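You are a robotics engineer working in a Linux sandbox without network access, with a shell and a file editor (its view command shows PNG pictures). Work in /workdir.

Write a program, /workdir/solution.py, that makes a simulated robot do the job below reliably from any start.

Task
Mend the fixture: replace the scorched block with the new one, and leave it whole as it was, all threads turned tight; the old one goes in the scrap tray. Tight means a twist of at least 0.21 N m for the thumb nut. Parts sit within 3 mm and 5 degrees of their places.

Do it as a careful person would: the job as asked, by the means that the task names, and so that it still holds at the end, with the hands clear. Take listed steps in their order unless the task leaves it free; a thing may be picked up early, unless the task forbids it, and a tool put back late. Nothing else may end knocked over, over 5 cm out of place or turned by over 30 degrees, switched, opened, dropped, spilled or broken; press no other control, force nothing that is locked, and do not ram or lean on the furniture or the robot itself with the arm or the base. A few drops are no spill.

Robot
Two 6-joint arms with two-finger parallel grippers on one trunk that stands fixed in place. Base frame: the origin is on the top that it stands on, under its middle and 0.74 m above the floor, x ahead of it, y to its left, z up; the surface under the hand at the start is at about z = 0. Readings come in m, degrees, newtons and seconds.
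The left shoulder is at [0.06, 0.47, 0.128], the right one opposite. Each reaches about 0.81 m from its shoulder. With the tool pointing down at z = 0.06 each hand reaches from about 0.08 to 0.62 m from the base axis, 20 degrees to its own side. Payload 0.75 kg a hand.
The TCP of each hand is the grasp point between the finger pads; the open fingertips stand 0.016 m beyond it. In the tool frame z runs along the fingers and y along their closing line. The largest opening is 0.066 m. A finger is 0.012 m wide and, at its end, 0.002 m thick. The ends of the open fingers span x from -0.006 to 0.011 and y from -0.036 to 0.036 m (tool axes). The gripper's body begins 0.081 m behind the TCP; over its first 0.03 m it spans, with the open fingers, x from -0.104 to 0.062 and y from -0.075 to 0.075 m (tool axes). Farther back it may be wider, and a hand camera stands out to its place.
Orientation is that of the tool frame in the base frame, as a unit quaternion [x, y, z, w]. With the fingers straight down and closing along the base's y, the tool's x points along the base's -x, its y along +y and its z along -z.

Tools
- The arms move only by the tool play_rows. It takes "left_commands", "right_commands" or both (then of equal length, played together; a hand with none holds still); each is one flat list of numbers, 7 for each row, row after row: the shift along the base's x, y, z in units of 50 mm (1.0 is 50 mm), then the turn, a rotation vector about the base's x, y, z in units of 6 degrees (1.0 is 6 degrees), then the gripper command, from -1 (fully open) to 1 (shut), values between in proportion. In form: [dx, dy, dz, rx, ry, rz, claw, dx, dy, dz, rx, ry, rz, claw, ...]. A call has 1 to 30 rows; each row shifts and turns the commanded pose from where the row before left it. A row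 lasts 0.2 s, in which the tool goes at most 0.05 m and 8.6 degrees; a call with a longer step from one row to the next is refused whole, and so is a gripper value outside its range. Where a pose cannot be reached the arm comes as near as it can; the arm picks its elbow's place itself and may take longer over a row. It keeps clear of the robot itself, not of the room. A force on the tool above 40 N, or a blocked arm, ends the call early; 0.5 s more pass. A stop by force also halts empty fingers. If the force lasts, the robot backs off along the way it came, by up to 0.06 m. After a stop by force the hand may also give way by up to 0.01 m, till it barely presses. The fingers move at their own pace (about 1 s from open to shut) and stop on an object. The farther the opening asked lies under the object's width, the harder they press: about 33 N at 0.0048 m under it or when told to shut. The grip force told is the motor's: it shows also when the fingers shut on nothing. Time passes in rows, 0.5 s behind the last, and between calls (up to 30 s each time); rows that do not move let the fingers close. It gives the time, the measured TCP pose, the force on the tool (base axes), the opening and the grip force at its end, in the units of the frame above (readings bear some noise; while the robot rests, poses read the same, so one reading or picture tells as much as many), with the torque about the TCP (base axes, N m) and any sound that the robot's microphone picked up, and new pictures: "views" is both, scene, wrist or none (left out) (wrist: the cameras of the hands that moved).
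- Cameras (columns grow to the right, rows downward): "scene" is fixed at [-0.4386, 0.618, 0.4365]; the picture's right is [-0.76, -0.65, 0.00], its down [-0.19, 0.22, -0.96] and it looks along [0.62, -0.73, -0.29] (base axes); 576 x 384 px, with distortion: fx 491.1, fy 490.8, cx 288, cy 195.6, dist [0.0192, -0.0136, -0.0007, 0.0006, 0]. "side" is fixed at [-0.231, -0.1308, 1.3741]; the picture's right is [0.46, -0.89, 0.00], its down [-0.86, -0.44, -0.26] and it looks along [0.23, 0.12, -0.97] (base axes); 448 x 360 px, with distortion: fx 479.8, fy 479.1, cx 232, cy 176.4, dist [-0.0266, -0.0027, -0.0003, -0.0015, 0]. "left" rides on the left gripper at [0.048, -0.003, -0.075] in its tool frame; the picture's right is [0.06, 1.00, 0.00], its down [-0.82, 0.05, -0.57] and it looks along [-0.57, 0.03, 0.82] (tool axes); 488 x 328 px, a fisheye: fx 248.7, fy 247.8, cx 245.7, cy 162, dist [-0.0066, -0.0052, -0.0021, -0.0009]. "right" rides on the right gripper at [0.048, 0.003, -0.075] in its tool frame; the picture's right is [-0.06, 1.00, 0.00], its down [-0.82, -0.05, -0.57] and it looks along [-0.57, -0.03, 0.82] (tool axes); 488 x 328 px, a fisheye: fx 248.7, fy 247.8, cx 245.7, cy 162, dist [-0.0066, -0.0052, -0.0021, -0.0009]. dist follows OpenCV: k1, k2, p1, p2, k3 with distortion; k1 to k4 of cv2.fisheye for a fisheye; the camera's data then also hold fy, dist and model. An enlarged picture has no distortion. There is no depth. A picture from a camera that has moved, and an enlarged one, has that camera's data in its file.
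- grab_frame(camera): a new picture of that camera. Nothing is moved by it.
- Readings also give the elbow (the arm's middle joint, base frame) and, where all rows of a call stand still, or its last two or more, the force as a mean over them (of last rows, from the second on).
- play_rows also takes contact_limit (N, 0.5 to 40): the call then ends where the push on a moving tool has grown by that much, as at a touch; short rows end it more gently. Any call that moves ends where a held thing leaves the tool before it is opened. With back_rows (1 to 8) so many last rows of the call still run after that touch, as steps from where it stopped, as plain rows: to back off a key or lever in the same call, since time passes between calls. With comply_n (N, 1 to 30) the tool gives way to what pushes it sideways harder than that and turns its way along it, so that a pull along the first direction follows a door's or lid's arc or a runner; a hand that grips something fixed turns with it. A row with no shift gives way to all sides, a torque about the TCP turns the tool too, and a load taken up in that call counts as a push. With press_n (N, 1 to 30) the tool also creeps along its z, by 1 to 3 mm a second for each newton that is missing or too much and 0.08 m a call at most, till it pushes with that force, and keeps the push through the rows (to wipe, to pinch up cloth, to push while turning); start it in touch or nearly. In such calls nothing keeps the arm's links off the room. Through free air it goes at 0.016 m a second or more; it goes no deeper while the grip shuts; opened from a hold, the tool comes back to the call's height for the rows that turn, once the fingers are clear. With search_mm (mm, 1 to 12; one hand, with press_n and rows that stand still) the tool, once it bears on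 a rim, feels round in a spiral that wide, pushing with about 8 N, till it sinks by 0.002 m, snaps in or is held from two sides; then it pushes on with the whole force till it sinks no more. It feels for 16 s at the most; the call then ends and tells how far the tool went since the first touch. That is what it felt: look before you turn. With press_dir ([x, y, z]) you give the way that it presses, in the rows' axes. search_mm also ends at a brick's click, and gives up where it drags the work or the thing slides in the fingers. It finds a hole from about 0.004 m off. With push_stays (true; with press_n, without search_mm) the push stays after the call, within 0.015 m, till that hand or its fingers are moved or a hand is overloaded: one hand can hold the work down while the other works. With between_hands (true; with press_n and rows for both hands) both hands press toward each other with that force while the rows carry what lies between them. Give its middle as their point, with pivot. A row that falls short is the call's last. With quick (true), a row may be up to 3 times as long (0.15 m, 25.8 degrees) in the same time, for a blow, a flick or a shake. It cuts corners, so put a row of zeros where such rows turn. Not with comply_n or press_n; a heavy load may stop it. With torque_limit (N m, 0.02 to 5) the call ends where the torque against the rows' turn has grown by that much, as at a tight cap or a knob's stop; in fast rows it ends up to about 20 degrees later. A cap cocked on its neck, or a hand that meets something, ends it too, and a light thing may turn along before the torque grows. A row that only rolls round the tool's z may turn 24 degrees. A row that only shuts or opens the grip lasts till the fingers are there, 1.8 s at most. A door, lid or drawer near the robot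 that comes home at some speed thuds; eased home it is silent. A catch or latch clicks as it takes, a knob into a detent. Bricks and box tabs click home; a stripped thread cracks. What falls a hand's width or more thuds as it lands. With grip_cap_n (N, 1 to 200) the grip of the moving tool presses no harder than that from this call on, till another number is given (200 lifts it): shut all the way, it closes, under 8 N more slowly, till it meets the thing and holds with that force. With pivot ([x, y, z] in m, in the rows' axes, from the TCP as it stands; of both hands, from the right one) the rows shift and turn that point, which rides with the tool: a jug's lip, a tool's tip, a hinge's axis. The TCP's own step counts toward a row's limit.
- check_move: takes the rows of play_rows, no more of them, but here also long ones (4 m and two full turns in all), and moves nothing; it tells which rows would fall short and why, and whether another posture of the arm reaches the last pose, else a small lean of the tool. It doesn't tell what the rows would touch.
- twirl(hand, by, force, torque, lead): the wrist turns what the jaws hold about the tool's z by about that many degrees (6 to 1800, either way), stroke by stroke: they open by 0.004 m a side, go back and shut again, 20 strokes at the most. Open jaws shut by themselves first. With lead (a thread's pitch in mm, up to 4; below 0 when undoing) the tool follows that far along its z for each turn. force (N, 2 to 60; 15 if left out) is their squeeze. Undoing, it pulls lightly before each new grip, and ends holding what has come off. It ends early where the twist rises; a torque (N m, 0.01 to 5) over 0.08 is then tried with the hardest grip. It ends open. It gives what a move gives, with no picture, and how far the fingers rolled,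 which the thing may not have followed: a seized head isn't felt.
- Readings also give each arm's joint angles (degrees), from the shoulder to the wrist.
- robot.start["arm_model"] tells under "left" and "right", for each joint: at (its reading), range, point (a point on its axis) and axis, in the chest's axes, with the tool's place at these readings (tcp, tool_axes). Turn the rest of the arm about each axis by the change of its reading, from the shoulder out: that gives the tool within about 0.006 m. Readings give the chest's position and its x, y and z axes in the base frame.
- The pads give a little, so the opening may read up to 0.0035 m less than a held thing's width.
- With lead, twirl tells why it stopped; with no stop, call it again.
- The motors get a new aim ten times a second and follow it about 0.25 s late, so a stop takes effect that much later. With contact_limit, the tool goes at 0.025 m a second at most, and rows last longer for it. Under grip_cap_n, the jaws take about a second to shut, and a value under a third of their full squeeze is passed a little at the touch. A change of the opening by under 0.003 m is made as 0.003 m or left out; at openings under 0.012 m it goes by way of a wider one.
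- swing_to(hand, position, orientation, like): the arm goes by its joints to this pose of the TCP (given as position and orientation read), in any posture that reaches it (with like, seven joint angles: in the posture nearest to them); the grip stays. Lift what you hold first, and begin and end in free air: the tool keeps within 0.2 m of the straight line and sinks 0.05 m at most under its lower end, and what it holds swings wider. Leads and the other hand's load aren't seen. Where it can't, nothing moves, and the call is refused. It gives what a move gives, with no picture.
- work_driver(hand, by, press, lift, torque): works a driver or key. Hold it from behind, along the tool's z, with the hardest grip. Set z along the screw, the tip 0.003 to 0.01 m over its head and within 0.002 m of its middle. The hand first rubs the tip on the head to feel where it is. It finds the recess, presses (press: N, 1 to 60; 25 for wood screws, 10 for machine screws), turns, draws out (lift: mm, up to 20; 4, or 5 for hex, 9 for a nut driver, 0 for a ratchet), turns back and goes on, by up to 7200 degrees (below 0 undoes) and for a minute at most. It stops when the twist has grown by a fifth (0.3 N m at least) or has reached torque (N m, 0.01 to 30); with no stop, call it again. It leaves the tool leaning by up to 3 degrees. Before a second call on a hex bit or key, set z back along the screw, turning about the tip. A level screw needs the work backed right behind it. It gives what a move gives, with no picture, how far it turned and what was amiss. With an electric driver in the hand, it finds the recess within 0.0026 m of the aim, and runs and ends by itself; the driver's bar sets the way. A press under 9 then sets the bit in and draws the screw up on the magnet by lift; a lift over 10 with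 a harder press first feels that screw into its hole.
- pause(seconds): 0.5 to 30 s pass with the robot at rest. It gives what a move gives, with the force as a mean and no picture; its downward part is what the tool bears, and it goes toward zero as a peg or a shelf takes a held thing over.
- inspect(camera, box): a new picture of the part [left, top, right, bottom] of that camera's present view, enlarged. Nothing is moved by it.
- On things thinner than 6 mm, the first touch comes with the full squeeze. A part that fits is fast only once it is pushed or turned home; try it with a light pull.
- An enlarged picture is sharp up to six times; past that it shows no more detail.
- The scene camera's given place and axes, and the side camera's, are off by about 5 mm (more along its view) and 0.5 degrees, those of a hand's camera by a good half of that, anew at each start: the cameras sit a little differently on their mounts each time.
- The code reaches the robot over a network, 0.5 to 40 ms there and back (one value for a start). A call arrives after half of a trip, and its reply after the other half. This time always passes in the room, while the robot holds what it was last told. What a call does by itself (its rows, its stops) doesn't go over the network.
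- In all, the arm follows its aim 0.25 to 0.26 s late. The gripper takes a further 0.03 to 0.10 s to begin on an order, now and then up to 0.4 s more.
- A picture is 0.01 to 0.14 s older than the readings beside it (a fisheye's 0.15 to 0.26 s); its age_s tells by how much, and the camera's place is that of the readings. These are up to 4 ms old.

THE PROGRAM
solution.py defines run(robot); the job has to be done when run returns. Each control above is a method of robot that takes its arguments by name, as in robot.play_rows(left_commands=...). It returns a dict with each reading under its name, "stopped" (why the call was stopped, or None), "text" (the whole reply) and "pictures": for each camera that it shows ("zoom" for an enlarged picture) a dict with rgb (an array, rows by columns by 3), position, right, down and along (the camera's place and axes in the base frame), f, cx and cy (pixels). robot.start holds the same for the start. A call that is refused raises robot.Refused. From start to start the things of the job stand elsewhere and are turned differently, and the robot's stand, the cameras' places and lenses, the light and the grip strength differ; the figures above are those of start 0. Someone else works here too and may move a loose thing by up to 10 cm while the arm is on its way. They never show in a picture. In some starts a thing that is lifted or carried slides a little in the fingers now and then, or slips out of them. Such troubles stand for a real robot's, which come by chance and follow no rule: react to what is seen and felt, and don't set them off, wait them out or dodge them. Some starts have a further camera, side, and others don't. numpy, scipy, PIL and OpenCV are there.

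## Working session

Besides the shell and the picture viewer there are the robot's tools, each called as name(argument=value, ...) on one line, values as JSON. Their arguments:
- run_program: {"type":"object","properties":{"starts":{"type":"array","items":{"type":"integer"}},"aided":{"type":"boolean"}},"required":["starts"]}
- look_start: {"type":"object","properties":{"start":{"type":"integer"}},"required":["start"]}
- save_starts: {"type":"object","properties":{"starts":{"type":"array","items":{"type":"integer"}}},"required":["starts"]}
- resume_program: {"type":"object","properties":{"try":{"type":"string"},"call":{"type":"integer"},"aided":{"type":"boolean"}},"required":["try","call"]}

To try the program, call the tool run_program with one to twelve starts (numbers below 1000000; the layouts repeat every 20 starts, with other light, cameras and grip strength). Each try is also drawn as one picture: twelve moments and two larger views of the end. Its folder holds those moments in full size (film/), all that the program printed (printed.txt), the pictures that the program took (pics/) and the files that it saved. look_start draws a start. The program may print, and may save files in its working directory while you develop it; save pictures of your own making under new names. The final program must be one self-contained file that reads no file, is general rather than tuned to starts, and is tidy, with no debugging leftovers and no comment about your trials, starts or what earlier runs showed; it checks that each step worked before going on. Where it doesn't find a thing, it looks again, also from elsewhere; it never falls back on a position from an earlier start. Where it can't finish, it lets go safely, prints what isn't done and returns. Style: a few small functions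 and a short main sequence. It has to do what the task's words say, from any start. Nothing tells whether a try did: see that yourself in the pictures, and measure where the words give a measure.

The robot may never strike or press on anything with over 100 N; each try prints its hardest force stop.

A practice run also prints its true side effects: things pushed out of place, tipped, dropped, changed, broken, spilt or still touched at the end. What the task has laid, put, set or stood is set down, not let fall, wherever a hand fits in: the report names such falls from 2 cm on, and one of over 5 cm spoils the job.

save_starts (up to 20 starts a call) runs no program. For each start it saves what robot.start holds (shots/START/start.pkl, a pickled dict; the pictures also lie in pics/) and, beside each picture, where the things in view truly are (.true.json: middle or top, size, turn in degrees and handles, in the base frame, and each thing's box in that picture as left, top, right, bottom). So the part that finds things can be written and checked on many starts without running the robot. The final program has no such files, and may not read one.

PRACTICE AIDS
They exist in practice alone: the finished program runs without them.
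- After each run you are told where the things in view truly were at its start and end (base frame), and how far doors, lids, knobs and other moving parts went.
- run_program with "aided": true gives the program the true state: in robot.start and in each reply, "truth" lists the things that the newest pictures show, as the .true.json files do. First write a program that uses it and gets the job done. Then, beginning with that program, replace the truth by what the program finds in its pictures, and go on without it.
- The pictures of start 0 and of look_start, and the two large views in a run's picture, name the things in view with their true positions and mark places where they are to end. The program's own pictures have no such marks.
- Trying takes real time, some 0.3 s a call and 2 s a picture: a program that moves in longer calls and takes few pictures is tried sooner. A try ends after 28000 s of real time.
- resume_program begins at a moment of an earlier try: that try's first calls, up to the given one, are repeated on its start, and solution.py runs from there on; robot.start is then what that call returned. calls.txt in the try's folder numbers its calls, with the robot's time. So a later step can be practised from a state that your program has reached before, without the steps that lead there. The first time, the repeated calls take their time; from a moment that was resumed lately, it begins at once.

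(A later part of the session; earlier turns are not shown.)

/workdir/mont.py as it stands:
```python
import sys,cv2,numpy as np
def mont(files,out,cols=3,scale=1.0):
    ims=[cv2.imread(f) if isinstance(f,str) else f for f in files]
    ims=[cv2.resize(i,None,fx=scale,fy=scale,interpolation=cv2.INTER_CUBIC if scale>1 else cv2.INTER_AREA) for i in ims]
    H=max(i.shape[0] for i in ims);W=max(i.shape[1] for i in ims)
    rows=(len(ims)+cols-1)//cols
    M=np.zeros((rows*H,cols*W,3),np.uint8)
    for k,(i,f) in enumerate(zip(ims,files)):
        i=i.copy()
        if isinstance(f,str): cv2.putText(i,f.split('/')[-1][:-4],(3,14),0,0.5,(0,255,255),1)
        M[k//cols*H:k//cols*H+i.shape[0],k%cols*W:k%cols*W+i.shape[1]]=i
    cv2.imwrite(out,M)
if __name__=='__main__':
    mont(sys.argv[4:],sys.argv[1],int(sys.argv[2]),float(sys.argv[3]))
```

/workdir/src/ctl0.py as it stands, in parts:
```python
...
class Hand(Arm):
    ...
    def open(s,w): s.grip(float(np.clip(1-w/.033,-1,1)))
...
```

```bash
cd /workdir; cat p/d_arm.py
```

```text
# ---------------------------------------------------------------- moving

DOWN = np.diag([-1., 1, -1])
JOINTS = [0, 1, 3, 4, 5, 6]
SHARP = spread(.4, .5, .15, .15)  # how well one look at the fixture places the hand
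DRIFT = np.diag(np.r_[[1e-4] * 3, [7e-4] * 3, [1.5e-4] * 3] ** 2)
CLEAR = .158  # what is carried passes over everything with its foot at this height


class Arm:
    """One arm. The errors of its six joint readings and of its shoulder's place are learnt from
    the camera by a Kalman filter. Its commands make up for the sag and friction of its joints."""

    def __init__(self, robot, name):
        self.robot, self.name, self.side = robot, name, 1 if name == "left" else -1
        model, chest = robot.start["arm_model"][name], robot.start["chest position"]
        self.q0 = np.radians(model["at"])[JOINTS]
        self.points = np.array(model["point"])[JOINTS] + chest
        self.axes = unit(np.array(model["axis"])[JOINTS])
        tool_axes = Rotation.from_matrix(np.transpose(model["tool_axes"])).as_matrix()
        self.T0 = pose(np.add(model["tcp"], chest), tool_axes)
        self.errors, self.cov = np.zeros(9), np.diag(np.r_[[.02] * 3, [.04] * 3, .008, .008, .003] ** 2)
        self.claw = -1.
        self.read(robot.start)
        self.restart()

    def restart(self):
        """At the start and after a stop, the robot's command is the one that holds the arm as it is."""
        self.bias = np.zeros(6)
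        self.command = self.aim(self.q, np.array([0, .25, .25, 0, 0, 0]))

    def forward(self, q):
        """The tool's pose at these joint angles, and its Jacobian."""
        T, points, axes = np.eye(4), [], []
        for point, axis, angle in zip(self.points, self.axes, q - self.q0):
            points.append(carry(T, point))
            axes.append(T[:3, :3] @ axis)
            T = T @ nudge(np.r_[0, 0, 0, axis * angle], point)
        T = T @ self.T0
        return T, np.c_[np.cross(axes, T[:3, 3] - np.array(points)), axes].T

    def inverse(self, goal, q):
        for _ in range(40):
            T, J = self.forward(q)
            step = solve(J.T @ J + 1e-5 * np.eye(6), J.T @ gap(T, goal))
            q = q + step / max(1, norm(step) / .3)
            q[2] = max(q[2], .1)
            if norm(step) < 1e-5:
                break
        return q

    def read(self, reply):
        place, quaternion, angles, self.width, force, torque = (
            reply[f"{self.name}_{key}"] for key in
            ("position", "orientation", "joint angles", "gripper_width", "force", "torque"))
        reading = pose(place, Rotation.from_quat(quaternion).as_matrix())
        self.q = self.inverse(reading, np.radians(angles)[JOINTS])
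        self.load, self.twist = force[2], torque[2]
        self.o = reply  #D

    @property
    def T(self):
        """Where the tool truly is, as far as is known."""
        return pose(self.errors[6:]) @ self.forward(self.q + self.errors[:6])[0]

    def joints(self, goal, near):
        """The joint readings at which the tool is truly at the goal."""
        return self.inverse(pose(-self.errors[6:]) @ goal, near + self.errors[:6]) - self.errors[:6]

    def doubt(self):
        """How the errors bear on the tool's pose, and the covariance that this gives it."""
        H = np.c_[self.forward(self.q + self.errors[:6])[1], np.eye(6, 3)]
        return H, H @ self.cov @ H.T

    def learn(self, seen, sigma):
        """Take in that the tool has been seen at this pose."""
        H, cov = self.doubt()
        gain = self.cov @ H.T @ inv(cov + np.diag(sigma ** 2))
        self.errors = self.errors + gain @ gap(self.T, seen)
        self.cov = self.cov - gain @ H @ self.cov + DRIFT

    def aim(self, q, effort=0):
        """The command that brings the joints to q; effort, from -1 to 1, is against friction."""
        reach = norm((self.forward(q)[0][:3, 3] - self.points[0])[:2])
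        sag = np.radians([0, 2.9 * reach - .3, .43, 0, 0, 0])
        friction = np.radians([.15, 1.85 * reach, .38, .12, .2, .17])
        return self.forward(q + self.bias - sag + effort * friction)[0]

    def play(self, commands):
        """Play one row for each commanded pose. Gives the reason if the robot stopped early."""
        for first in range(0, len(commands), 30):
            rows = []
            for T in commands[first:first + 30]:
                rows += [*(gap(self.command, T) / np.repeat([.05, np.radians(6)], 3)).tolist(), self.claw]
                self.command = T
            reply = self.robot.play_rows(**{self.name + "_commands": rows})
            self.read(reply)
            if reply["stopped"]:
                note('STOPPED', reply['stopped'], '|', extra(reply))  #D
                self.restart()
                return reply["stopped"]

    def glide(self, goal, step=.03, learn=.2):
        """Go straight to the goal. Gives by how much the tool has missed it."""
        start, q, effort, commands = self.T, self.q, 0, []
        way = gap(start, goal)
        n = int(max(norm(way[:3]) / step, np.degrees(norm(way[3:])) / 6)) + 1
        for i in range(1, n + 1):
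            last, q = q, self.joints(nudge(way * i / n, start[:3, 3]) @ start, q)
            effort = np.clip(effort + np.degrees(q - last) / .2, -1, 1)
            commands.append(self.aim(q, effort))
        stopped = self.play(commands + commands[-1:])
        self.robot.log.append(('glide', dict(hand=self.name, goal=q, q=self.q, effort=effort, bias=self.bias.copy(), learn=learn, way=way), None))  #D
        note('   glide', mm(way[:3]), 'miss', mm((self.T - goal)[:3, 3]), 'z %.1f' % (self.T[2, 3] * 1e3), 'F', self.o[self.name + '_force'])  #D
        if stopped:
            raise Mishap(f"the {self.name} arm was stopped ({stopped})")
        self.bias += learn * np.clip(q - self.q, -.01, .01)
        return (self.T - goal)[:3, 3]

    def settle(self, goal, within=MM):
        for _ in range(5):
            if norm(self.glide(goal, .01) * [1, 1, .7]) < within:
                break

    def travel(self, goal):
        """Rise to the goal's height, then cross over to it."""
        if self.T[2, 3] < goal[2, 3] - .01:
            self.glide(at_height(self.T, min(goal[2, 3], CLEAR + .03)), .02)
        self.glide(goal)

    def lower(self, goal, beyond):
        """Feel the way down until something bears the hand, at most so far beyond the goal.
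        Gives how far above the goal that is."""
        for z in np.arange(self.T[2, 3] - 3 * MM, goal[2, 3] - beyond, -2.5 * MM):
            self.glide(at_height(goal, z), learn=0)
            if self.load > 7:
                break
        return self.T[2, 3] - goal[2, 3]

    def rest(self):
        self.read(self.robot.pause(seconds=.5))
        return self.twist

    def grip(self, opening):
        self.claw = float(np.clip(1 - opening / .033, -1, 1))
        self.play([self.command])

    def roll(self, to, rise=0.):
        """Turn the wrist to that angle, counted anticlockwise as seen from above."""
        q = self.joints(raised(self.T, rise), self.q)
        start = self.aim(q, np.clip(np.degrees(q - self.q) / .2, -1, 1))
        by = to - self.side * np.degrees(self.q[5])
        angles = np.linspace(0, -by, int(abs(by) / 23) + 2)
        return self.play([start @ pose(axes=yaw(a)) for a in angles])


class Hand(Arm):
    """An arm with its camera, and the part that it holds."""

    def __init__(self, robot, name, parts):
        super().__init__(robot, name)
        s = self.side
        self.parts, self.held, self.grasp, self.gain = parts, None, None, 1
        self.facing = yaw(-90 * s) @ DOWN
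        self.lookouts = [pose([x, s * y, z], yaw(-s * a) @ DOWN) for x, y, z, a in (
            (.17, .35, .3, 90), (.14, .25, .27, 70), (.23, .17, .26, 80), (.1, .19, .27, 105))]
        along = unit(np.array([-.5738, .0347 * s, .8183]))
        down = unit(np.cross(along, [.0604 * s, .9982, 0]))
        self.mount = pose([.0475, -.0031 * s, -.0753], np.c_[np.cross(down, along), down, along])

    def fingers(self):
        return [(FINGERS[s], self.T @ pose([0, s * self.width / 2, 0])) for s in SIDES]

    def view(self, window=(84, 0, 408, 200)):
        """A picture taken at rest: the camera lags behind the readings."""
        self.rest()
        picture = self.robot.inspect(camera=self.name, box=list(window))["pictures"]["zoom"]
        if self.held:
            self.held.T = self.T @ self.grasp
        return View(picture, self.T @ self.mount, self.gain)

    def calibrate(self):
        """Learn the camera's colour cast from the table, and its place from the fingers."""
        self.glide(self.lookouts[0])
        view = self.view((94, 30, 394, 320))
        upper = view.image[:250].reshape(-1, 3)
        greyish = (upper[:, 0] < 1.35 * upper[:, 1]) & (upper[:, 1] > .6 * upper[:, 1].mean())
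        self.gain = 168 / np.median(upper[greyish], 0)
        view.image *= self.gain
        D, match = fit(view, self.fingers(), [], view.T[:3, 3], spread(3, 3, .25, .25))
        note('calibrate', self.name, self.gain, '%.2f' % match, mm((inv(self.T) @ inv(D) @ view.T - self.mount)[:3, 3])); show(self, view)  #D
        if match > .5:
            self.mount = inv(self.T) @ inv(D) @ view.T

    def measure(self, view, part, sigma):
        """The part's pose as the picture shows it, and how well it matches there."""
        others = self.fingers() + bodies(p for p in self.parts if p is not part)
        sigma = np.r_[sigma[:5], 1e-6] if part.round else sigma
        D, match = fit(view, bodies([part]), others, carry(part.T, part.size * [0, 0, 1]), sigma)
        note(' measure', part.name, '%.2f' % match, 'moved', mm(gap(part.T, D @ part.T)[:3]), np.degrees(gap(part.T, D @ part.T)[3:]).round(1), 'at', mm((D @ part.T)[:3, 3])); show(self, view)  #D
        return D @ part.T, match

    def look(self):
        """Take the hand's bearings from the fixture. Gives the view, placed by the fixture."""
        for _ in range(4):
            view = self.check_grasp() if self.held else self.view()
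            others = self.fingers() + bodies(p for p in self.parts if not p.mounted)
            D, match = fit(view, bodies(p for p in self.parts if p.mounted), others, self.T[:3, 3],
                           SHARP + 2 * np.sqrt(np.diag(self.doubt()[1])))
            note(' look', self.name, '%.2f' % match, mm(gap(self.T, inv(D) @ self.T)[:3]), np.degrees(gap(self.T, inv(D) @ self.T)[3:]).round(1)); show(self, view, D)  #D
            if match > .55:
                view.T = inv(D) @ view.T
                self.learn(inv(D) @ self.T, SHARP)
                return view
            self.cov = 2 * self.cov + 12 * DRIFT
        raise Mishap("the fixture does not look as it should")

    def check_grasp(self):
        """See how the held part lies in the fingers. Gives the view."""
        view, part = self.view(), self.held
        for wider in (1, 3):
            T, match = self.measure(view, part, spread(2, 2, 3, 2) * wider)
            if match > .5 and self.feels(part):
                part.T, self.grasp = T, inv(self.T) @ T
                note('   grasp', mm(self.grasp[:3, 3]), np.degrees(self.grasp[:2, 2]).round(1), self.width)  #D
                return view
        raise Mishap(f"the {part.name} is not in the fingers as it should be")

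    def feels(self, part):
        return self.claw == 1 and -7 * MM < self.width - part.width < 2.5 * MM

    def gripping(self, part, T):
        """The tool's pose for gripping the part when that lies at T."""
        beyond = 0 if part.seat is None else norm((part.seat[:3, 3] - self.points[0])[:2]) - .555
        return T @ pose([0, self.side * np.clip(beyond, 0, .02), part.hold], self.facing)

    def bringing(self, T):
        """The tool's pose that brings the held part to T."""
        return T @ inv(self.grasp)

    def let_go(self):
        if self.held:
            self.held.T = self.T @ self.grasp
        self.play([self.aim(self.q)])
        self.grip(self.width + .016)
        self.held = None
```

```bash
cd /workdir; cat p/e_job.py; cat p/z_dev.py; cat p/build.py 2>/dev/null || cat build.py
```

```text
# ---------------------------------------------------------------- finding things

def spot(hand, part, shape):
    """Search the hand's present view for the shape. Gives its pose as seen, or None."""
    view = hand.view()
    screens = hand.fingers() + bodies(p for p in hand.parts if p is not part)
    turns = [yaw(a) for a in ([0] if part.round else range(-90, 90, 15))]
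    for T in likely_places(view, shape, part.size, turns, screens):
        D, match = fit(view, [(s, T @ S) for s, S in shape], screens, T[:3, 3],
                       spread(8, 8, 2.5, 0 if part.round else 6))
        note(' spot', part.name, '%.2f' % match, mm((D @ T)[:3, 3]), round(heading(D @ T))); show(hand, view)  #D
        if match > .5:
            return D @ T


def seek(hand, part, shape=None):
    """Search for a thing from each of the hand's lookouts in turn."""
    for lookout in hand.lookouts:
        hand.travel(lookout)
        T = spot(hand, part, shape or [(part.solids, np.eye(4))])
        if T is not None:
            return T
    raise Mishap(f"the {part.name} is not to be found")


def find_fixture(hands):
    """The fixture's pose, from where both hands see themselves to be next to it."""
    shape = [(SHAPES[name], pose([0, y * MM, z * MM])) for name, y, z in [("fixture", 0, 0)] + STACK]
    seen = [inv(seek(hand, Part("fixture"), shape)) @ hand.T for hand in hands]
    a, b = (seen[0] - seen[1])[:3, 3], (hands[0].T - hands[1].T)[:3, 3]
    R = turn([0, 0, np.arctan2(b[1], b[0]) - np.arctan2(a[1], a[0])])
    T = flat(pose(np.mean([hand.T[:3, 3] - R @ S[:3, 3] for hand, S in zip(hands, seen)], 0), R))
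    for hand, S in zip(hands, seen):
        hand.learn(T @ S, spread(4, 4, .7, .7))
        note('fixture', mm(T[:3, 3]), heading(T), np.degrees(hand.errors[:6]))  #D
    return T


def sight(hand, part, doubt):
    """Look at a loose part where it is expected. Tells whether it is there."""
    T, match = hand.measure(hand.view(), part, spread(3, 2, .7, 2) * doubt)
    part.T = raised(flat(T), T[2, 3]) if match > .6 and abs(T[2, 3]) < .011 else None
    return part.T is not None


def free_place(hand, part):
    """A place on the hand's side of the table with room for the part, the fingers and the hand."""
    ring = np.array([yaw(a)[0] for a in range(0, 360, 10)])
    taken = np.vstack([carry(p.T, p.points) for p in hand.parts if p.T is not None and p is not part]
                      + [.05 * ring, .03 * ring + [-.01, 0, .1], .11 * ring + hand.points[0] * [1, 1, 0]])
    middle = hand.parts[0].T[:3, 3]
    places = grid(np.arange(-.07, middle[0] + .04, .01), hand.side * np.arange(.08, .32, .01))
    high = taken[:, 2:] > .08
    room = np.where(high, [.06, .07], [part.width / 2 + .025, part.size[1] + .005])
    apart = np.abs((taken + high * [0, .02 * hand.side, 0] - places[:, None])[..., :2]) - room
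    merit = np.minimum(apart.max(2).min(1), .035) - .03 * norm(places - middle, axis=1)
    note('free_place', mm(places[merit.argmax()]), merit.max())  #D
    return pose(places[merit.argmax()])


# ---------------------------------------------------------------- handling parts

def gate(hand, part):
    """Where a part comes to and leaves the fixture: over its seat, or a block beside the posts."""
    aside = np.array([-.05, .014 * hand.side, 0]) * ("block" in part.name)
    return at_height(part.seat @ pose(aside), CLEAR)


def reach_mounted(hand, part):
    hand.travel(hand.gripping(part, gate(hand, part)))
    hand.look()
    goal = hand.gripping(part, part.T)
    hand.glide(raised(goal, .022), .02)
    hand.look()
    hand.settle(goal)


def best_end(hand, part):
    """A block may be gripped from either end: keep the hand's tail off the posts and the leaflet."""
    def cost(T):
        tail = carry(hand.gripping(part, T), np.array([-.07, 0, 0]))
        post = min(norm((carry(hand.parts[0].T, np.array([0, s * POST * MM, 0])) - tail)[:2]) for s in SIDES)
        wrist = 60 - 90 + hand.side * heading(T)
        return abs(heading(T)) / 1000 + tail[0] - 5 * min(post, .08) + (abs(wrist) > 150)
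    return min((part.T, part.T @ pose(axes=yaw(180))), key=cost)


def reach_lying(hand, part):
    if part.T is None:
        part.T = flat(seek(hand, part))
    if "block" in part.name:
        part.T = best_end(hand, part)
    hand.travel(hand.gripping(part, at_height(part.T, CLEAR)))
    for height, doubt in ((.08, 3), (.025, 1)):
        hand.glide(hand.gripping(part, raised(part.T, height)), .02)
        if not sight(hand, part, doubt):
            raise Mishap(f"the {part.name} is not where it was")
    hand.settle(hand.gripping(part, part.T), 1.2 * MM)


def regrip(hand, nut, wrist):
    """Open the fingers, wind the wrist to that angle, centre it on the nut and shut them again."""
    hand.grip(nut.width + .013)
    hand.roll(wrist)
    hand.settle(pose(raised(nut.T, nut.hold)[:3, 3], yaw(heading(hand.T) + 180) @ DOWN), 1.5 * MM)
    hand.grip(0)
    if not hand.feels(nut):
        raise Mishap("the fingers have missed the nut")


def unscrew(hand, nut):
    """Turn the nut back, stroke by stroke, until a light pull lifts it."""
    for _ in range(14):
        regrip(hand, nut, -SWEEP)
        hand.roll(SWEEP, LEAD)
        out = (nut.T - nut.seat)[2, 3] + LEAD
        nut.T = raised(nut.seat, min(out, THREAD))
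        note('stroke', mm(out), hand.width, hand.twist, mm(hand.T[:3, 3] - nut.seat[:3, 3]))  #D
        if out > THREAD and all(hand.glide(raised(hand.T, 5 * MM), learn=0)[2] > -3 * MM for _ in range(2)):
            return
    raise Mishap("a nut does not come off")


def pick(hand, part):
    """Take a part from the fixture or from the table and lift it clear."""
    hand.claw = float(max(-1, 1 - (part.width + .022) / .033))
    mounted = part.mounted
    (reach_mounted if mounted else reach_lying)(hand, part)
    if mounted and part.name == "nut":
        unscrew(hand, part)
    hand.grip(0)
    if not hand.feels(part):
        raise Mishap(f"the fingers have missed the {part.name}")
    hand.held, hand.grasp, part.mounted = part, inv(hand.gripping(part, np.eye(4))), False
    if mounted and "block" in part.name:
        hand.glide(raised(hand.T, .018), .008)
        hand.glide(hand.bringing(gate(hand, part)), .015)
    else:
        hand.glide(at_height(hand.T, CLEAR + part.hold), .008 if mounted else .02)
    if mounted and part.name == "nut":
        hand.roll(-20 * hand.side)
    hand.check_grasp()
    checkpoint('picked', hand, part)  #D


def set_down(hand, part, place):
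    """Stand the held part at a place, feeling for the surface."""
    hand.travel(hand.bringing(at_height(place, CLEAR)))
    hand.glide(hand.bringing(raised(place, .03)), .02)
    hand.check_grasp()
    hand.glide(hand.bringing(raised(place, .008)), .01)
    if hand.lower(hand.bringing(place), .014) > .008:
        raise Mishap(f"something is in the way of the {part.name}")
    hand.let_go()
    hand.glide(raised(hand.T, .05), .012)
    if not sight(hand, part, 1.5):
        raise Mishap(f"the {part.name} has not stayed where it was put")


def feed(hand, part, rest):
    """Lower the held part over its posts or into its pocket. Where it catches,
    lift it a little and try again, each time a little farther to one side."""
    catch = part.entry
    for k in range(14):
        line = pose(yaw(137.5 * k)[0] * .6 * MM * max(k - 1, 0) ** .5) @ rest
        hand.glide(hand.bringing(at_height(line, catch + 9 * MM)), .015)
        hand.look()
        hand.settle(hand.bringing(at_height(line, catch + 2.5 * MM)), .8 * MM)
        note('  dab', k, mm((line - rest)[:3, 3]), 'from', mm(gap(at_height(line, catch), hand.T @ hand.grasp)[:3]), np.degrees(gap(line, hand.T @ hand.grasp)[3:]).round(1))  #D
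        catch = rest[2, 3] + hand.lower(hand.bringing(line), 6 * MM)
        note('LOWERED', part.name, k, mm(catch - rest[2, 3]), mm(catch - part.entry))  #D
        if catch < rest[2, 3] + 2.5 * MM:
            return
    raise Mishap(f"the {part.name} does not go down to its seat")


def seated(hand, part):
    """Look whether the part is on its seat; a nut may be anywhere along its thread."""
    part.mounted, slack = False, THREAD / 2 * (part.name == "nut")
    part.T = raised(part.seat, slack)
    T, match = hand.measure(hand.look(), part, spread(1, 1 + slack / MM, 1, 1))
    off = gap(part.T, T)
    part.mounted = match > .5 and norm(off[:2]) < 2.6 * MM and abs(off[2]) < 2 * MM + slack and norm(off[3:]) < .07
    note('SEATED', part.name, part.mounted, mm(gap(part.seat, T)[:3]), '%.2f' % match)  #D
    part.T = at_height(part.seat, T[2, 3]) if part.mounted and slack else part.seat if part.mounted else None
    return part.mounted


def mount(hand, part):
    """Put the held part in its place on the fixture, and see that it sits there."""
    hand.travel(hand.bringing(gate(hand, part)))
    hand.look()
    feed(hand, part, raised(part.seat, THREAD * (part.name == "nut")))
    hand.let_go()
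    hand.glide(raised(hand.T, .025), .012)
    if not seated(hand, part):
        raise Mishap(f"the {part.name} is not on its seat")


def tighten(hand, nut):
    """Run the nut down in whole strokes, then in small steps until the wrist feels it tight."""
    checkpoint('tighten', hand, nut)  #D
    for _ in range(12):
        regrip(hand, nut, SWEEP)
        out = (nut.T - nut.seat)[2, 3] - LEAD
        nut.T = raised(nut.seat, max(out, 0))
        for angle in np.linspace(SWEEP, -SWEEP, 2 if out > 2 * MM else 22)[1:]:
            hand.roll(angle, (raised(nut.T, nut.hold) - hand.T)[2, 3])
            note('stroke', mm(out), round(angle), hand.width, hand.twist, mm(hand.T[:3, 3] - nut.seat[:3, 3]), hand.load)  #D
            if hand.twist > TIGHT and hand.rest() > TIGHT:
                note('TIGHT', hand.twist)  #D
                hand.let_go()
                hand.glide(raised(hand.T, .025), .012)
                hand.roll(-20 * hand.side)
                seated(hand, nut)
                return
    raise Mishap("a nut does not get tight")


def take_off(hand, part):
    hand.held or pick(hand, part)
    set_down(hand, part, free_place(hand, part))


def scrap(hand, part):
    hand.held or pick(hand, part)
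    tray = next(p for p in hand.parts if p.name == "tray")
    across = (heading(tray.T) + 180) % 180 - 90
    set_down(hand, part, pose(raised(tray.T, 4 * MM)[:3, 3], yaw(across)))


def put_on(hand, part):
    if not part.mounted:
        hand.held or pick(hand, part)
        mount(hand, part)
    if part.name == "nut":
        tighten(hand, part)


def recover(hand, part):
    """After a mishap, rise clear. If the part is not in the fingers, see whether it is on its seat."""
    if not (hand.held and hand.feels(part)):
        hand.held = None
        hand.grip(max(part.width, hand.width) + .014)
    hand.glide(at_height(hand.T, CLEAR + part.hold), .008)
    if not hand.held:
        hand.travel(hand.gripping(part, gate(hand, part)))
        seated(hand, part)


def perform(step, hands, hand, part):
    """Do one step with one hand while the other keeps out of the way; try again after a mishap."""
    checkpoint(step.__name__, hand, part)  #D
    for other in hands:
        if other is not hand and norm((other.T - other.lookouts[0])[:3, 3]) > .04:
            other.travel(other.lookouts[0])
    for _ in range(3):
        try:
            return step(hand, part)
        except Mishap as trouble:
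            print("Trying again:", trouble)
            note('MISHAP', trouble); checkpoint('mishap', hand, part); snap(hand)  #D
            if 'left the tool' in str(trouble) or 'not in the fingers' in str(trouble): survey(hand, part)  #D
            recover(hand, part)
    raise Mishap(f"too many mishaps with the {part.name}")


# ---------------------------------------------------------------- the job

def mend(hands, parts):
    left, right = hands
    for hand in hands:
        hand.calibrate()
    place = find_fixture(hands)
    old, *stack = [Part(name, place @ pose([0, y * MM, z * MM]), True) for name, y, z in STACK]
    new, tray = Part("new block", old.seat), Part("tray")
    parts += [Part("fixture", place, True), old, *stack, new, tray]
    new.T, tray.T = flat(seek(left, new)), flat(seek(right, tray))

    def nearer(part):
        post = (part.seat - place)[1, 3]
        return left if (post if part.round else place[1, 3] + .015) > 0 else right

    for part in reversed(stack):
        perform(take_off, hands, nearer(part), part)
    perform(scrap, hands, right, old)
    perform(put_on, hands, left, new)
    for part in stack:
        perform(put_on, hands, nearer(part), part)


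def run(robot):
    parts = []
    hands = [Hand(robot, name, parts) for name in ("left", "right")]
    STATE.update(hands=hands)  #D
    try:
        mend(hands, parts)
    except Mishap as trouble:
        print("Not done:", trouble)
        note('FAILED', trouble)  #D
    for hand in hands:
        hand.travel(hand.lookouts[0])
    snap(hands[0])  #D


# ======================= development harness
import pickle, time, traceback, base64, zlib, io, sys
np.set_printoptions(precision=2, suppress=True, linewidth=200)
OUT = open('out.txt', 'w'); STATE = {}
def mm(v): return (np.asarray(v) * 1000).round(1)
def note(*a): r = STATE['robot']; print('%4d %5.0f' % (r.n, r.t), *a, file=OUT, flush=True)
def extra(o): return ' ; '.join(l for l in o['text'].split('\n') if not l.startswith(('left', 'right', 'chest', 't:', 'truth')))[:300]
class Log:
    def __init__(s, robot): s.r = robot; s.start = robot.start; s.Refused = robot.Refused; s.log = []; s.n = 0; s.t = 0
    def __getattr__(s, name):
        def f(**k):
            o = getattr(s.r, name)(**k); s.n += 1; s.t = o.get('t', s.t)
            c = dict(o)
            if c.get('pictures'): c['pictures'] = {a: dict(p, rgb=cv2.imencode('.jpg', p['rgb'][:, :, ::-1], [1, 96, cv2.IMWRITE_JPEG_SAMPLING_FACTOR, cv2.IMWRITE_JPEG_SAMPLING_FACTOR_444])[1]) for a, p in c['pictures'].items()}
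            s.log.append((name, dict(k, n=s.n), c))
            if name != 'inspect' and extra(o) and not o['stopped']: note('TEXT', extra(o))
            return o
        return f
def show(hand, view, D=None):
    im = np.clip(view.image[:, :, ::-1], 0, 255).astype('u1').copy()
    for uv, res, w in getattr(view, 'last', []):
        for p, r, ww in zip(uv, res, w):
            cv2.circle(im, tuple(int(x) for x in np.round(p * 8)), 5, (0, 255, 0) if ww > 0 and abs(r) < 1 else (0, 0, 255), -1, cv2.LINE_AA, 3)
    r = STATE['robot']; cv2.imwrite('d%04d.jpg' % r.n, im)
    r.log.append(('show', dict(n=r.n, hand=hand.name, cam=view.T, T=hand.T, q=hand.q, D=D, gain=hand.gain, width=hand.width, held=hand.held and hand.held.name, parts=[(p.name, p.T, p.mounted) for p in hand.parts]), None))
def snap(hand):
    r = STATE['robot']; o = r.grab_frame(camera='scene'); cv2.imwrite('s%04d.jpg' % r.n, o['pictures']['scene']['rgb'][:, :, ::-1])
    for t in o.get('truth', []): note('    truth', t['name'], t.get('centre'), t.get('yaw'), t.get('tilt'), t.get('foot_top_z'))
def survey(hand, part):
    if hand.feels(part): return
    hand.held = None; hand.grip(.066); hand.glide(at_height(hand.T, .2)); show(hand, hand.view())
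    for T in hand.lookouts: hand.travel(T); show(hand, hand.view())
def checkpoint(name, *args):
    hands = STATE['hands']; parts = hands[0].parts; r = STATE['robot']
    note('=====', name, *[getattr(a, 'name', getattr(a, '__name__', '')) for a in args])
    r.log.append(('check', dict(n=r.n, name=name, hands=[{k: parts.index(v) if isinstance(v, Part) else v for k, v in h.__dict__.items() if k not in ('robot', 'parts', 'o')} for h in hands],
                                parts=[{k: v for k, v in p.__dict__.items() if k not in ('solids', 'points')} for p in parts]), None))
def restore(robot, c):
    parts = []
    for d in c['parts']: p = Part(d['name']); keep = {k: getattr(p, k) for k in ('width', 'hold', 'entry', 'size')}; p.__dict__.update(d, **keep); parts.append(p)
    hands = []
    for d in c['hands']:
        h = Hand.__new__(Hand); h.__dict__.update(d, robot=robot, parts=parts, o=robot.start); h.held = None if h.held is None else parts[h.held]; hands.append(h)
    STATE['hands'] = hands; robot.n = c['n']
    return hands, parts
_run = run
def run(robot):
    robot = STATE['robot'] = Log(robot); t0 = time.time()
    try:
        if 'CHECK' in globals(): resume(*restore(robot, pickle.loads(zlib.decompress(base64.b64decode(CHECK)))))
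        else: _run(robot)
    except Exception:
        note(traceback.format_exc()); print('CRASH', traceback.format_exc()[-300:])
    finally:
        pickle.dump(({k: v for k, v in robot.start.items() if k != 'pictures'}, robot.log), open('log.pkl', 'wb'))
        print('real %.0f s' % (time.time() - t0))
"""build.py dev | final | resume RUN N script.py"""
import sys,re,pickle,base64,zlib
src=''.join(open('p/'+f).read() for f in ('a_geo.py','b_model.py','c_vis.py','d_arm.py','e_job.py'))
if sys.argv[1]=='final': src=''.join(l for l in src.splitlines(True) if not l.rstrip().endswith('#D'))
else: src+=open('p/z_dev.py').read()
if sys.argv[1]=='dev' and len(sys.argv)>2: src+=open(sys.argv[2]).read()
if sys.argv[1]=='resume':
    st,log=pickle.load(open(f'runs/{sys.argv[2]}/log.pkl','rb'))
    c=[k for n,k,o in log if n=='check' and k['n']==int(sys.argv[3])][-1]
    src+='CHECK=%r\n'%base64.b64encode(zlib.compress(pickle.dumps(c)))+open(sys.argv[4]).read()
open('solution.py','w').write(src); compile(src,'solution.py','exec'); print(len(src.splitlines()),'lines')
```

```bash
cd /workdir; ls runs | tail -14; for s in 204 209; do echo == $s; grep -n -B14 -A3 "MISHAP" runs/011_start$s/out.txt | grep -v truth | head -50; done
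```

```text
010_start109
010_start115
011_start202
011_start204
011_start206
011_start207
011_start209
011_start210
011_start211
011_start212
011_start213
011_start214
011_start215
011_start219
== 204
124- 172   269    glide [-1. -1. -3.] miss [-0.1  0.4  0.4] z 23.4 F [-0.4, 0.5, 2.6]
125- 173   270    glide [ 0.1 -0.4 -2.9] miss [-0.2  0.2  0.6] z 21.1 F [-0.2, 0.3, 2.1]
126- 174   270    glide [ 0.2 -0.2 -3.1] miss [-0.2  0.8  0.3] z 18.4 F [-0.2, 0.4, 1.7]
127- 175   271    glide [ 0.2 -0.8 -2.8] miss [-0.1  0.5  1.2] z 16.8 F [0.4, -0.2, 8.1]
128- 178   275    glide [ 0.  0. 50.] miss [0.1 0.1 0.4] z 67.2 F [-0.1, 0.3, -2.8]
129- 180   276  measure collar 0.71 moved [-0.2 -0.9  0.5] [ 0.3 -0.1  0. ] at [  69.7 -230.3   -0.5]
130- 180   276 ===== take_off left collar
131- 181   278    glide [  0.    0.  120.6] miss [ 0.3  0.1 -0.7] z 187.3 F [0.2, 0.5, -3.0]
132- 182   280    glide [ 100.2 -120.2  112.7] miss [ 0.2 -0.  -0.1] z 299.9 F [0.6, 0.6, -2.6]
133- 183   283    glide [  -0.2 -270.6 -123.6] miss [-0.6 -0.1 -0.9] z 174.6 F [-0.5, 4.8, -0.9]
134- 185   284  look left 0.83 [ 0.2 -0.   0.1] [ 0.   0.1 -0.1]
135- 186   285    glide [  0.4   0.4 -18.2] miss [ 0.  -0.1 -0. ] z 156.5 F [0.7, -0.6, 1.8]
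136- 188   286  look left 0.82 [0.  0.1 0.1] [-0.1 -0.  -0.1]
137- 189   288    glide [ -0.   -0.  -21.7] miss [ 0.3  0.1 -0.7] z 133.8 F [-0.4, -0.3, 2.0]
138: 190   289 MISHAP the fingers have missed the collar
139- 190   289 ===== mishap left collar
140- 191   289 TEXT taken
--
154- 193   292    glide [ 0.   0.  42.2] miss [ 0.3  0.5 -0. ] z 175.5 F [0.4, 0.3, -3.0]
155- 194   293    glide [-0.7 -0.8  0. ] miss [0.4 0.7 0.4] z 175.9 F [-0.4, 4.0, -0.7]
156- 196   294  look left 0.86 [-0.2  0.1  0. ] [0. 0. 0.]
157- 196   294  measure collar 0.59 moved [-0.1 -0.1 -0.1] [-0.  0.  0.] at [168.9  78.8 116.9]
158- 196   294 SEATED collar True [-0.1 -0.1 -0.1] 0.59
159- 197   295    glide [-0.4 -0.6 -0.5] miss [-0.1  0.1  0.6] z 176.1 F [-0.8, 2.9, -0.1]
160- 199   296  look left 0.82 [ 0.3  0.2 -0. ] [ 0.  -0.  -0.1]
161- 200   297    glide [  0.   -0.1 -19.5] miss [ 0.6 -1.  -0.3] z 156.2 F [0.8, -0.3, 2.1]
162- 202   298  look left 0.82 [-0.2  0.  -0.1] [-0.  0. -0.]
163- 203   300    glide [ -0.5   0.9 -21.5] miss [ 0.2  0.  -0.4] z 134.1 F [0.9, -2.0, 2.2]
164: 204   301 MISHAP the fingers have missed the collar
165- 204   301 ===== mishap left collar
166- 205   301 TEXT taken
--
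180- 207   304    glide [ 0.   0.  42.5] miss [-0.4  0.4 -0.8] z 174.7 F [-0.2, -0.5, -2.5]
181- 208   305    glide [-0.2 -0.2  0.8] miss [-0.5 -0.7 -0.6] z 174.9 F [1.4, -3.0, -0.1]
182- 210   306  look left 0.85 [0.1 0.1 0.1] [-0.  -0.1  0. ]
183- 210   306  measure collar 0.62 moved [-0.1 -0.   0. ] [-0.1 -0.  -0. ] at [168.9  78.9 117. ]
184- 210   306 SEATED collar True [-0.1 -0.   0. ] 0.62
185- 211   307    glide [0.4 0.6 0.4] miss [-0.4 -0.6 -0.3] z 175.2 F [0.3, -2.9, 0.1]
186- 213   308  look left 0.83 [ 0.2  0.1 -0.1] [-0. -0. -0.]
187- 214   309    glide [  0.4   0.6 -18.8] miss [ 0.4 -0.9 -0.4] z 156.1 F [-0.7, -0.4, 2.4]
188- 216   310  look left 0.82 [-0.2  0.  -0.1] [-0.1  0.1  0. ]
189- 217   312    glide [ -0.3   0.8 -21.3] miss [ 0.3 -0.  -0. ] z 134.5 F [0.1, -0.7, 1.5]
190: 218   313 MISHAP the fingers have missed the collar
191- 218   313 ===== mishap left collar
192- 219   313 TEXT taken
== 209
109- 156   248    glide [ -0.7  -0.2 -22.7] miss [-1.2  0.2 -1.1] z 24.4 F [0.4, 0.9, 2.0]
110- 157   249    glide [ 1.2 -0.2 -3. ] miss [-1.1  0.7 -0.2] z 21.2 F [-0.2, 0.3, 1.6]
111- 158   250    glide [ 1.1 -0.7 -2.3] miss [-0.5 -0.1 -0.2] z 18.7 F [0.8, 1.3, 2.3]
112- 159   251    glide [ 0.5  0.1 -2.3] miss [-0.7 -0.5  1. ] z 17.4 F [-0.8, -4.1, 6.3]
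113- 160   252    glide [ 0.7  0.5 -3.5] miss [-0.9  0.9  3.1] z 17.1 F [-1.0, -4.4, 20.0]
114- 163   255    glide [ 0.  0. 50.] miss [ 0.2 -0.2 -1.1] z 66.0 F [-0.1, -0.5, -3.0]
115- 165   256  measure nut 0.93 moved [-0.2 -0.7  0.8] [-0.1  0.1 -0. ] at [  78.9 -159.7    0.4]
116- 165   256 ===== take_off right collar
117- 166   258    glide [  0.    0.  109.2] miss [-0.5 -1.5  1.2] z 176.7 F [-0.1, 0.6, -3.0]
118- 167   260    glide [142.   10.7  -1.2] miss [ 0.8  0.4 -0.1] z 175.4 F [-1.4, -3.4, -1.6]
119- 169   261  look right 0.83 [ 0.3 -0.2 -0.1] [ 0.1 -0.1  0. ]
120- 170   262    glide [ -1.1  -0.4 -19.1] miss [ 0.2  1.6 -1.2] z 155.3 F [0.6, -0.7, 1.7]
121- 172   263  look right 0.82 [-0.1 -0.3  0.2] [0.1 0.1 0. ]
122- 173   265    glide [  0.   -1.4 -20.5] miss [-0.6 -0.5 -0.7] z 133.8 F [1.4, 1.2, 2.2]
123: 174   266 MISHAP the fingers have missed the collar
124- 174   266 ===== mishap right collar
125- 175   266 TEXT taken
--
139- 177   269    glide [ 0.   0.  43.1] miss [-0.1 -1.2  1.9] z 177.4 F [-0.1, 0.8, -2.4]
140- 178   270    glide [ 0.6  1.9 -1.9] miss [0.7 0.4 2. ] z 177.5 F [0.1, 0.7, 1.6]
141- 180   271  look right 0.86 [ 0.1 -0.3 -0.1] [-0.  0.  0.]
142- 180   271  measure collar 0.75 moved [-0.5 -0.1 -0.1] [-0.   0.1  0. ] at [ 220.3 -151.4  116.9]
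143- 180   271 SEATED collar True [-0.5 -0.1 -0.1] 0.75
144- 181   272    glide [-0.6 -0.2 -1.7] miss [0.1 0.3 0.5] z 176.0 F [-0.7, -1.1, -0.1]
145- 183   273  look right 0.83 [ 0.3 -0.1 -0.1] [0. 0. 0.]
146- 184   274    glide [ -0.1  -0.2 -19.3] miss [0.2 0.2 0.1] z 156.6 F [0.2, 0.5, 1.7]
147- 186   275  look right 0.84 [-0.   0.   0.1] [-0.   0.1  0. ]
148- 187   277    glide [ -0.1  -0.1 -21.8] miss [-0.3 -1.4  0.1] z 134.6 F [-0.7, 0.7, 2.1]
149- 188   278    glide [ 0.3  1.4 -0.1] miss [-0.5 -1.2 -0.3] z 134.2 F [-1.7, -2.1, -0.8]
150- 189   279    glide [0.5 1.2 0.3] miss [-0.2 -1.  -1.6] z 132.9 F [-1.4, -3.5, 0.8]
151- 190   280    glide [0.2 1.  1.6] miss [ 0.  -0.6 -1.2] z 133.3 F [-0.8, -0.7, -2.6]
152- 191   281    glide [-0.   0.6  1.2] miss [ 0.  -0.6 -0.9] z 133.6 F [-0.7, -1.6, -2.7]
153: 192   282 MISHAP the fingers have missed the collar
154- 192   282 ===== mishap right collar
155- 193   282 TEXT taken
--
169- 195   284    glide [ 0.   0.  41.5] miss [-0.7 -0.2 -0.1] z 175.4 F [0.9, 0.1, -3.3]
170- 196   285    glide [0.7 0.7 0.1] miss [-0.6 -0.6  0.1] z 175.6 F [-1.5, -3.0, -0.3]
171- 198   286  look right 0.85 [-0.1  0.1 -0.2] [0.1 0.1 0. ]
172- 198   286  measure collar 0.69 moved [ 0.2  0.  -0.1] [0.1 0.  0. ] at [ 221.1 -151.3  116.9]
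173- 198   286 SEATED collar True [ 0.2  0.  -0.1] 0.69
174- 199   288    glide [ 0.5  0.4 -0.1] miss [-0.5 -0.1  0. ] z 175.5 F [-1.6, -3.5, -0.8]
175- 201   289  look right 0.84 [-0.  -0.   0.1] [ 0.1 -0.1 -0. ]
176- 202   290    glide [  0.5  -0.1 -19. ] miss [0.8 1.7 0.7] z 157.2 F [1.0, -0.2, 2.8]
177- 204   291  look right 0.84 [-0.1  0.   0.1] [ 0.   0.  -0.1]
178- 205   292    glide [ -0.8  -1.6 -22.5] miss [ 1.1  2.1 -1.5] z 133.0 F [0.9, 0.0, 1.5]
179- 206   293    glide [-1.1 -2.1  1.5] miss [ 0.4  1.7 -0.9] z 133.6 F [1.9, 4.1, -0.1]
180- 207   294    glide [-0.4 -1.7  0.9] miss [-0.5  0.4 -0.8] z 133.7 F [1.9, 4.2, 0.5]
181: 208   295 MISHAP the fingers have missed the collar
182- 208   295 ===== mishap right collar
```

```bash
cd /workdir; cat > t17.py <<'E'
import pickle,sys,glob,numpy as np
# widths after each shutting
for d in sorted(glob.glob(sys.argv[1])):
    st,log=pickle.load(open(d+'/log.pkl','rb'))
    last={'left':-1,'right':-1}; cur=None; out=[]
    for n,k,o in log:
        if n=='play_rows':
            for h in last:
                if h+'_commands' in k:
                    c=k[h+'_commands'][-1]
                    if c==1 and last[h]!=1: out.append('%d:%s%.1f'%(k['n'],h[0],o[h+'_gripper_width']*1e3)+'/%.0f'%o[h+'_gripper_force'])
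                    last[h]=c
    print(d,' '.join(x for x in out if not 26<float(x.split(':')[1][1:].split('/')[0])<31))
E
python3 t17.py 'runs/011*'; ls runs/011_start204 | head -100 | tr '\n' ' '
```

```text
runs/011_start202 170:r22.9/32 198:l22.9/33 226:r33.9/33 254:l18.3/33 283:r18.0/33 311:r55.0/33 339:r45.1/32 368:l45.1/33 402:r55.0/33 460:r18.0/33 517:l18.3/33 574:r33.2/33 646:l22.9/33 685:r22.9/33
runs/011_start204 163:r22.8/33 190:l35.7/33 204:l35.7/33 218:l35.7/33
runs/011_start206 175:r22.7/33 203:l35.7/33 217:l22.7/32 246:l33.9/33 273:l18.2/33 301:r18.2/33 327:l54.9/32 351:r50.8/33 370:r45.1/32 398:l45.1/33 435:l54.9/33 495:r18.2/33 570:l0.0/24
runs/011_start207 172:r22.8/33 200:l22.8/32 226:r33.2/33 258:l18.0/33 285:r18.0/33 314:r55.2/32 346:r45.2/33 388:r55.2/33 447:r18.0/33 504:l18.0/32 561:r33.6/33 644:l22.8/33 686:r22.8/33
runs/011_start209 174:r35.8/33 192:r35.8/33 208:r35.8/32
runs/011_start210 164:r22.8/33 189:l22.8/33 215:l33.3/34 243:l18.2/34 272:r18.2/34 299:l55.1/32
runs/011_start211 165:r22.8/33 192:l35.7/33 231:l33.3/33 258:l18.0/33 287:r18.0/33 314:l55.2/33 341:r45.3/32 380:l55.2/33
runs/011_start212 165:r22.8/33 194:l22.8/33 220:l32.5/32 247:l18.0/33 276:r18.0/33 304:l55.1/33 330:r45.2/33 359:l45.2/33
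runs/011_start213 172:r22.7/33 200:l22.7/33 227:l33.6/33 253:l18.2/33 281:r18.2/33 312:l54.9/33 340:r45.1/33 380:l54.9/32 438:r18.2/33 493:l18.2/34 547:l33.3/33 597:l22.7/33 636:r22.7/34
runs/011_start214 170:r22.9/33 197:l22.9/33 224:r33.4/33 252:l18.1/33 279:r18.1/33 309:r55.0/32 333:r45.1/33 363:l45.1/32 398:r55.0/33 459:r18.1/33 516:l18.1/33 571:r33.4/33 614:l22.9/33 653:r22.9/33
runs/011_start215 72:l7.3/33 199:r22.9/33 227:l22.9/33 254:r33.8/33 284:l18.2/33 311:r18.2/32 338:r55.1/33 367:r45.2/33 397:l45.2/34 433:r55.1/33 493:r17.9/33 549:l18.2/32 604:r33.3/33 670:l22.9/32 710:r22.9/33
runs/011_start219 208:r22.7/32 234:l35.7/33 248:l22.7/33 274:l32.9/33 300:l18.2/33 328:r17.8/33 355:l54.9/33 385:r45.1/33
calls.txt d0003.jpg d0006.jpg d0009.jpg d0012.jpg d0015.jpg d0018.jpg d0021.jpg d0024.jpg d0072.jpg d0076.jpg d0085.jpg d0090.jpg d0093.jpg d0141.jpg d0145.jpg d0154.jpg d0158.jpg d0161.jpg d0166.jpg d0170.jpg d0180.jpg d0185.jpg d0188.jpg d0196.jpg d0199.jpg d0202.jpg d0210.jpg d0213.jpg d0216.jpg d0224.jpg film film.png log.pkl out.txt pics printed.txt s0191.jpg s0205.jpg s0219.jpg s0228.jpg solution.py 
```

```bash
cd /workdir; for s in 207 211 213; do echo == $s; grep -B6 "MISHAP" runs/011_start$s/out.txt | grep -v "truth\|glide" | grep -B3 "not where\|in the way"; grep "spot new" runs/011_start$s/out.txt; done; grep -B8 "MISHAP" runs/011_start210/out.txt | head -12;  grep "free_place" runs/011_start210/out.txt
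```

```text
== 207
 321   438  measure plate 0.91 moved [0.  0.2 0.3] [ 5.3 -0.4  0.1] at [ 160.2 -218.8   32.3]
 321   438    grasp [-0.2 -0.2 16.6] [5.5 0.7] 0.0552
 323   440 MISHAP something is in the way of the plate
--
 365   489 ===== put_on left new block
 371   498  measure new block 0.45 moved [ -3.8 -13.5   0.9] [-0.2  0.  -2.9] at [193.7 294.5   0.9]
 371   498 MISHAP the new block is not where it was
--
 604   730 ===== put_on left collar
 610   740  measure collar 0.59 moved [-0.5 -0.3  0.7] [-0.2  0.1  0. ] at [219.8 180.2   0.4]
 610   740 MISHAP the collar is not where it was
--
 620   752    cand [221.1 183.2   0. ] 0 0.58
 620   752  spot collar 0.64 [219.9 181.2   0.8] 0
 624   757  measure collar 0.60 moved [-0.3 -0.8  0.9] [-0.3  0.1  0. ] at [219.6 180.3   0.9]
 624   757 MISHAP the collar is not where it was
  15    21  spot new block 0.42 [194.  312.4   0. ] -16
  15    21  spot new block 0.00 [ 96. 448.   0.] -60
  15    21  spot new block 0.00 [-104.  440.   -0.] -30
  18    25  spot new block 0.73 [197.4 308.   -1. ] -7
== 211
--
 359   491 ===== put_on left new block
 365   502  measure new block 0.45 moved [ -5.5 -14.3   1.3] [-0.2  0.1 -0.2] at [233.9 164.9   1.3]
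 365   502 MISHAP the new block is not where it was
--
 436   578  measure sleeve 0.84 moved [-0.1  0.4 -0. ] [-0.7 -0.  -0. ] at [ -50.6 -159.7   -1.3]
 439   580  measure sleeve 0.00 moved [0. 0. 0.] [0. 0. 0.] at [ -50.6 -159.7   -1.3]
 439   580 MISHAP the sleeve is not where it was
  15    22  spot new block 1.00 [239.4 179.2   2. ] -29
== 213
 358   491 ===== put_on left new block
 364   502  measure new block 0.57 moved [  1.8 -10.2  -0.1] [-0.3  0.1 -0.3] at [336.9 175.3  -0.1]
 364   502 MISHAP the new block is not where it was
  15    22  spot new block 0.00 [ 80. 440.   0.] -30
  15    22  spot new block 0.03 [  6.6 358.4  -2.8] 42
  15    22  spot new block 0.09 [-112.7  383.6   -0. ] -2
  18    26  spot new block 0.03 [144.1 439.7  -0.1] -75
  21    30  spot new block 0.85 [335.1 185.5  -0.3] -33
 302   423 ===== picked left plate
 302   423 free_place [120. 120.   0.] -0.023964579009418112
 303   425    glide [-98.1  54.5  -0. ] miss [3.  1.6 0.4] z 174.3 F [1.1, -4.3, 0.4]
 304   427    glide [  -3.    -1.6 -128.4] miss [-1.2 -0.2  1.8] z 47.7 F [-3.1, 1.0, 7.7]
 306   428  measure plate 0.91 moved [-0.  -0.   0.1] [ 0.1  0.2 -0. ] at [118.5 120.   31.1]
 306   428    grasp [ 0.5 -0.  15.7] [-0.1  0.1] 0.0551
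 307   430    glide [  1.4   0.1 -23.1] miss [-8.3 -4.4  8.1] z 31.8 F [-6.6, 2.9, 19.7]
 308   431    glide [ 8.3  4.4 -3. ] miss [-8.2 -4.5  2.9] z 31.7 F [-5.3, -0.6, 13.7]
 308   431 MISHAP something is in the way of the plate
--
 310   435    glide [  0.    0.  143.3] miss [ 2.  -0.3 -1.9] z 173.1 F [0.9, -1.2, -3.8]
 310   435 free_place [120. 120.   0.] -0.023964579009418112
  73   119 free_place [ 70. 160.   0.] 0.029749988808367406
 143   234 free_place [  40. -160.    0.] 0.02639069738492529
 167   261 free_place [  40. -230.    0.] 0.02465801509175026
 192   291 free_place [ 80. 230.   0.] 0.02857321522551784
 218   321 free_place [-30. 180.   0.] 0.026824078667451984
 246   354 free_place [ 70. 300.   0.] 0.026694008375684405
 275   389 free_place [120. -90.   0.] 0.026917556453742126
 302   423 free_place [120. 120.   0.] -0.023964579009418112
 310   435 free_place [120. 120.   0.] -0.023964579009418112
 318   447 free_place [120. 120.   0.] -0.023964579009418112
```

```bash
cd /workdir; sed -n '/^ 314 /,/^ 323 .*MISHAP/p' runs/011_start207/out.txt; grep free_place runs/011_start207/out.txt; grep -A14 "^ 323 .*mishap" runs/011_start207/out.txt | grep truth; python3 mont.py tmp/m.png 2 0.9 runs/011_start207/d0371.jpg runs/011_start211/d0365.jpg runs/011_start213/d0364.jpg runs/011_start207/d0610.jpg
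```

```text
  79   125 free_place [110. 140.   0.] 0.02865788490840941
 148   236 free_place [  80. -160.    0.] 0.029363566204279195
 175   264 free_place [ 100. -230.    0.] 0.028166848636582947
 203   296 free_place [220. 180.   0.] 0.028444762410728373
 229   328 free_place [ -20. -180.    0.] 0.026556257778397818
 261   366 free_place [130. 210.   0.] 0.027037416446065235
 288   398 free_place [  70. -300.    0.] 0.025905995195905335
 317   432 free_place [ 160. -220.    0.] -0.012951069462035015
 325   444 free_place [ 160. -220.    0.] -0.012951069462035015
 324   440     truth new block [0.191, 0.307, 0.016] 81.0 0 [0.0, 0.031]
 324   440     truth nest plate [0.156, -0.22, 0.027] -89.0 14 [0.0, 0.054]
 324   440     truth pressure bridge [-0.026, -0.178, 0.018] -89.0 0 [0.0, 0.036]
 324   440     truth thrust collar [0.216, 0.179, 0.005] -90.0 0 [0.0, 0.009]
 324   440     truth spacer sleeve [0.065, -0.299, 0.015] -89.0 0 [0.0, 0.03]
 324   440     truth thrust collar [0.095, -0.23, 0.005] -89.0 0 [0.0, 0.009]
 324   440     truth thumb nut [0.106, 0.139, 0.009] 46.0 0 [0.0, 0.017]
 324   440     truth thumb nut [0.075, -0.161, 0.009] 93.0 0 [0.0, 0.017]
 324   440     truth scorched block [0.22, -0.04, 0.061] -90.0 0 [0.045, 0.076]
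 324   440     truth scrap bin None -52.0 None None
 324   440     truth scrap tray [0.243, -0.383, 0.023] -52.0 0 [0.0, 0.045]
```

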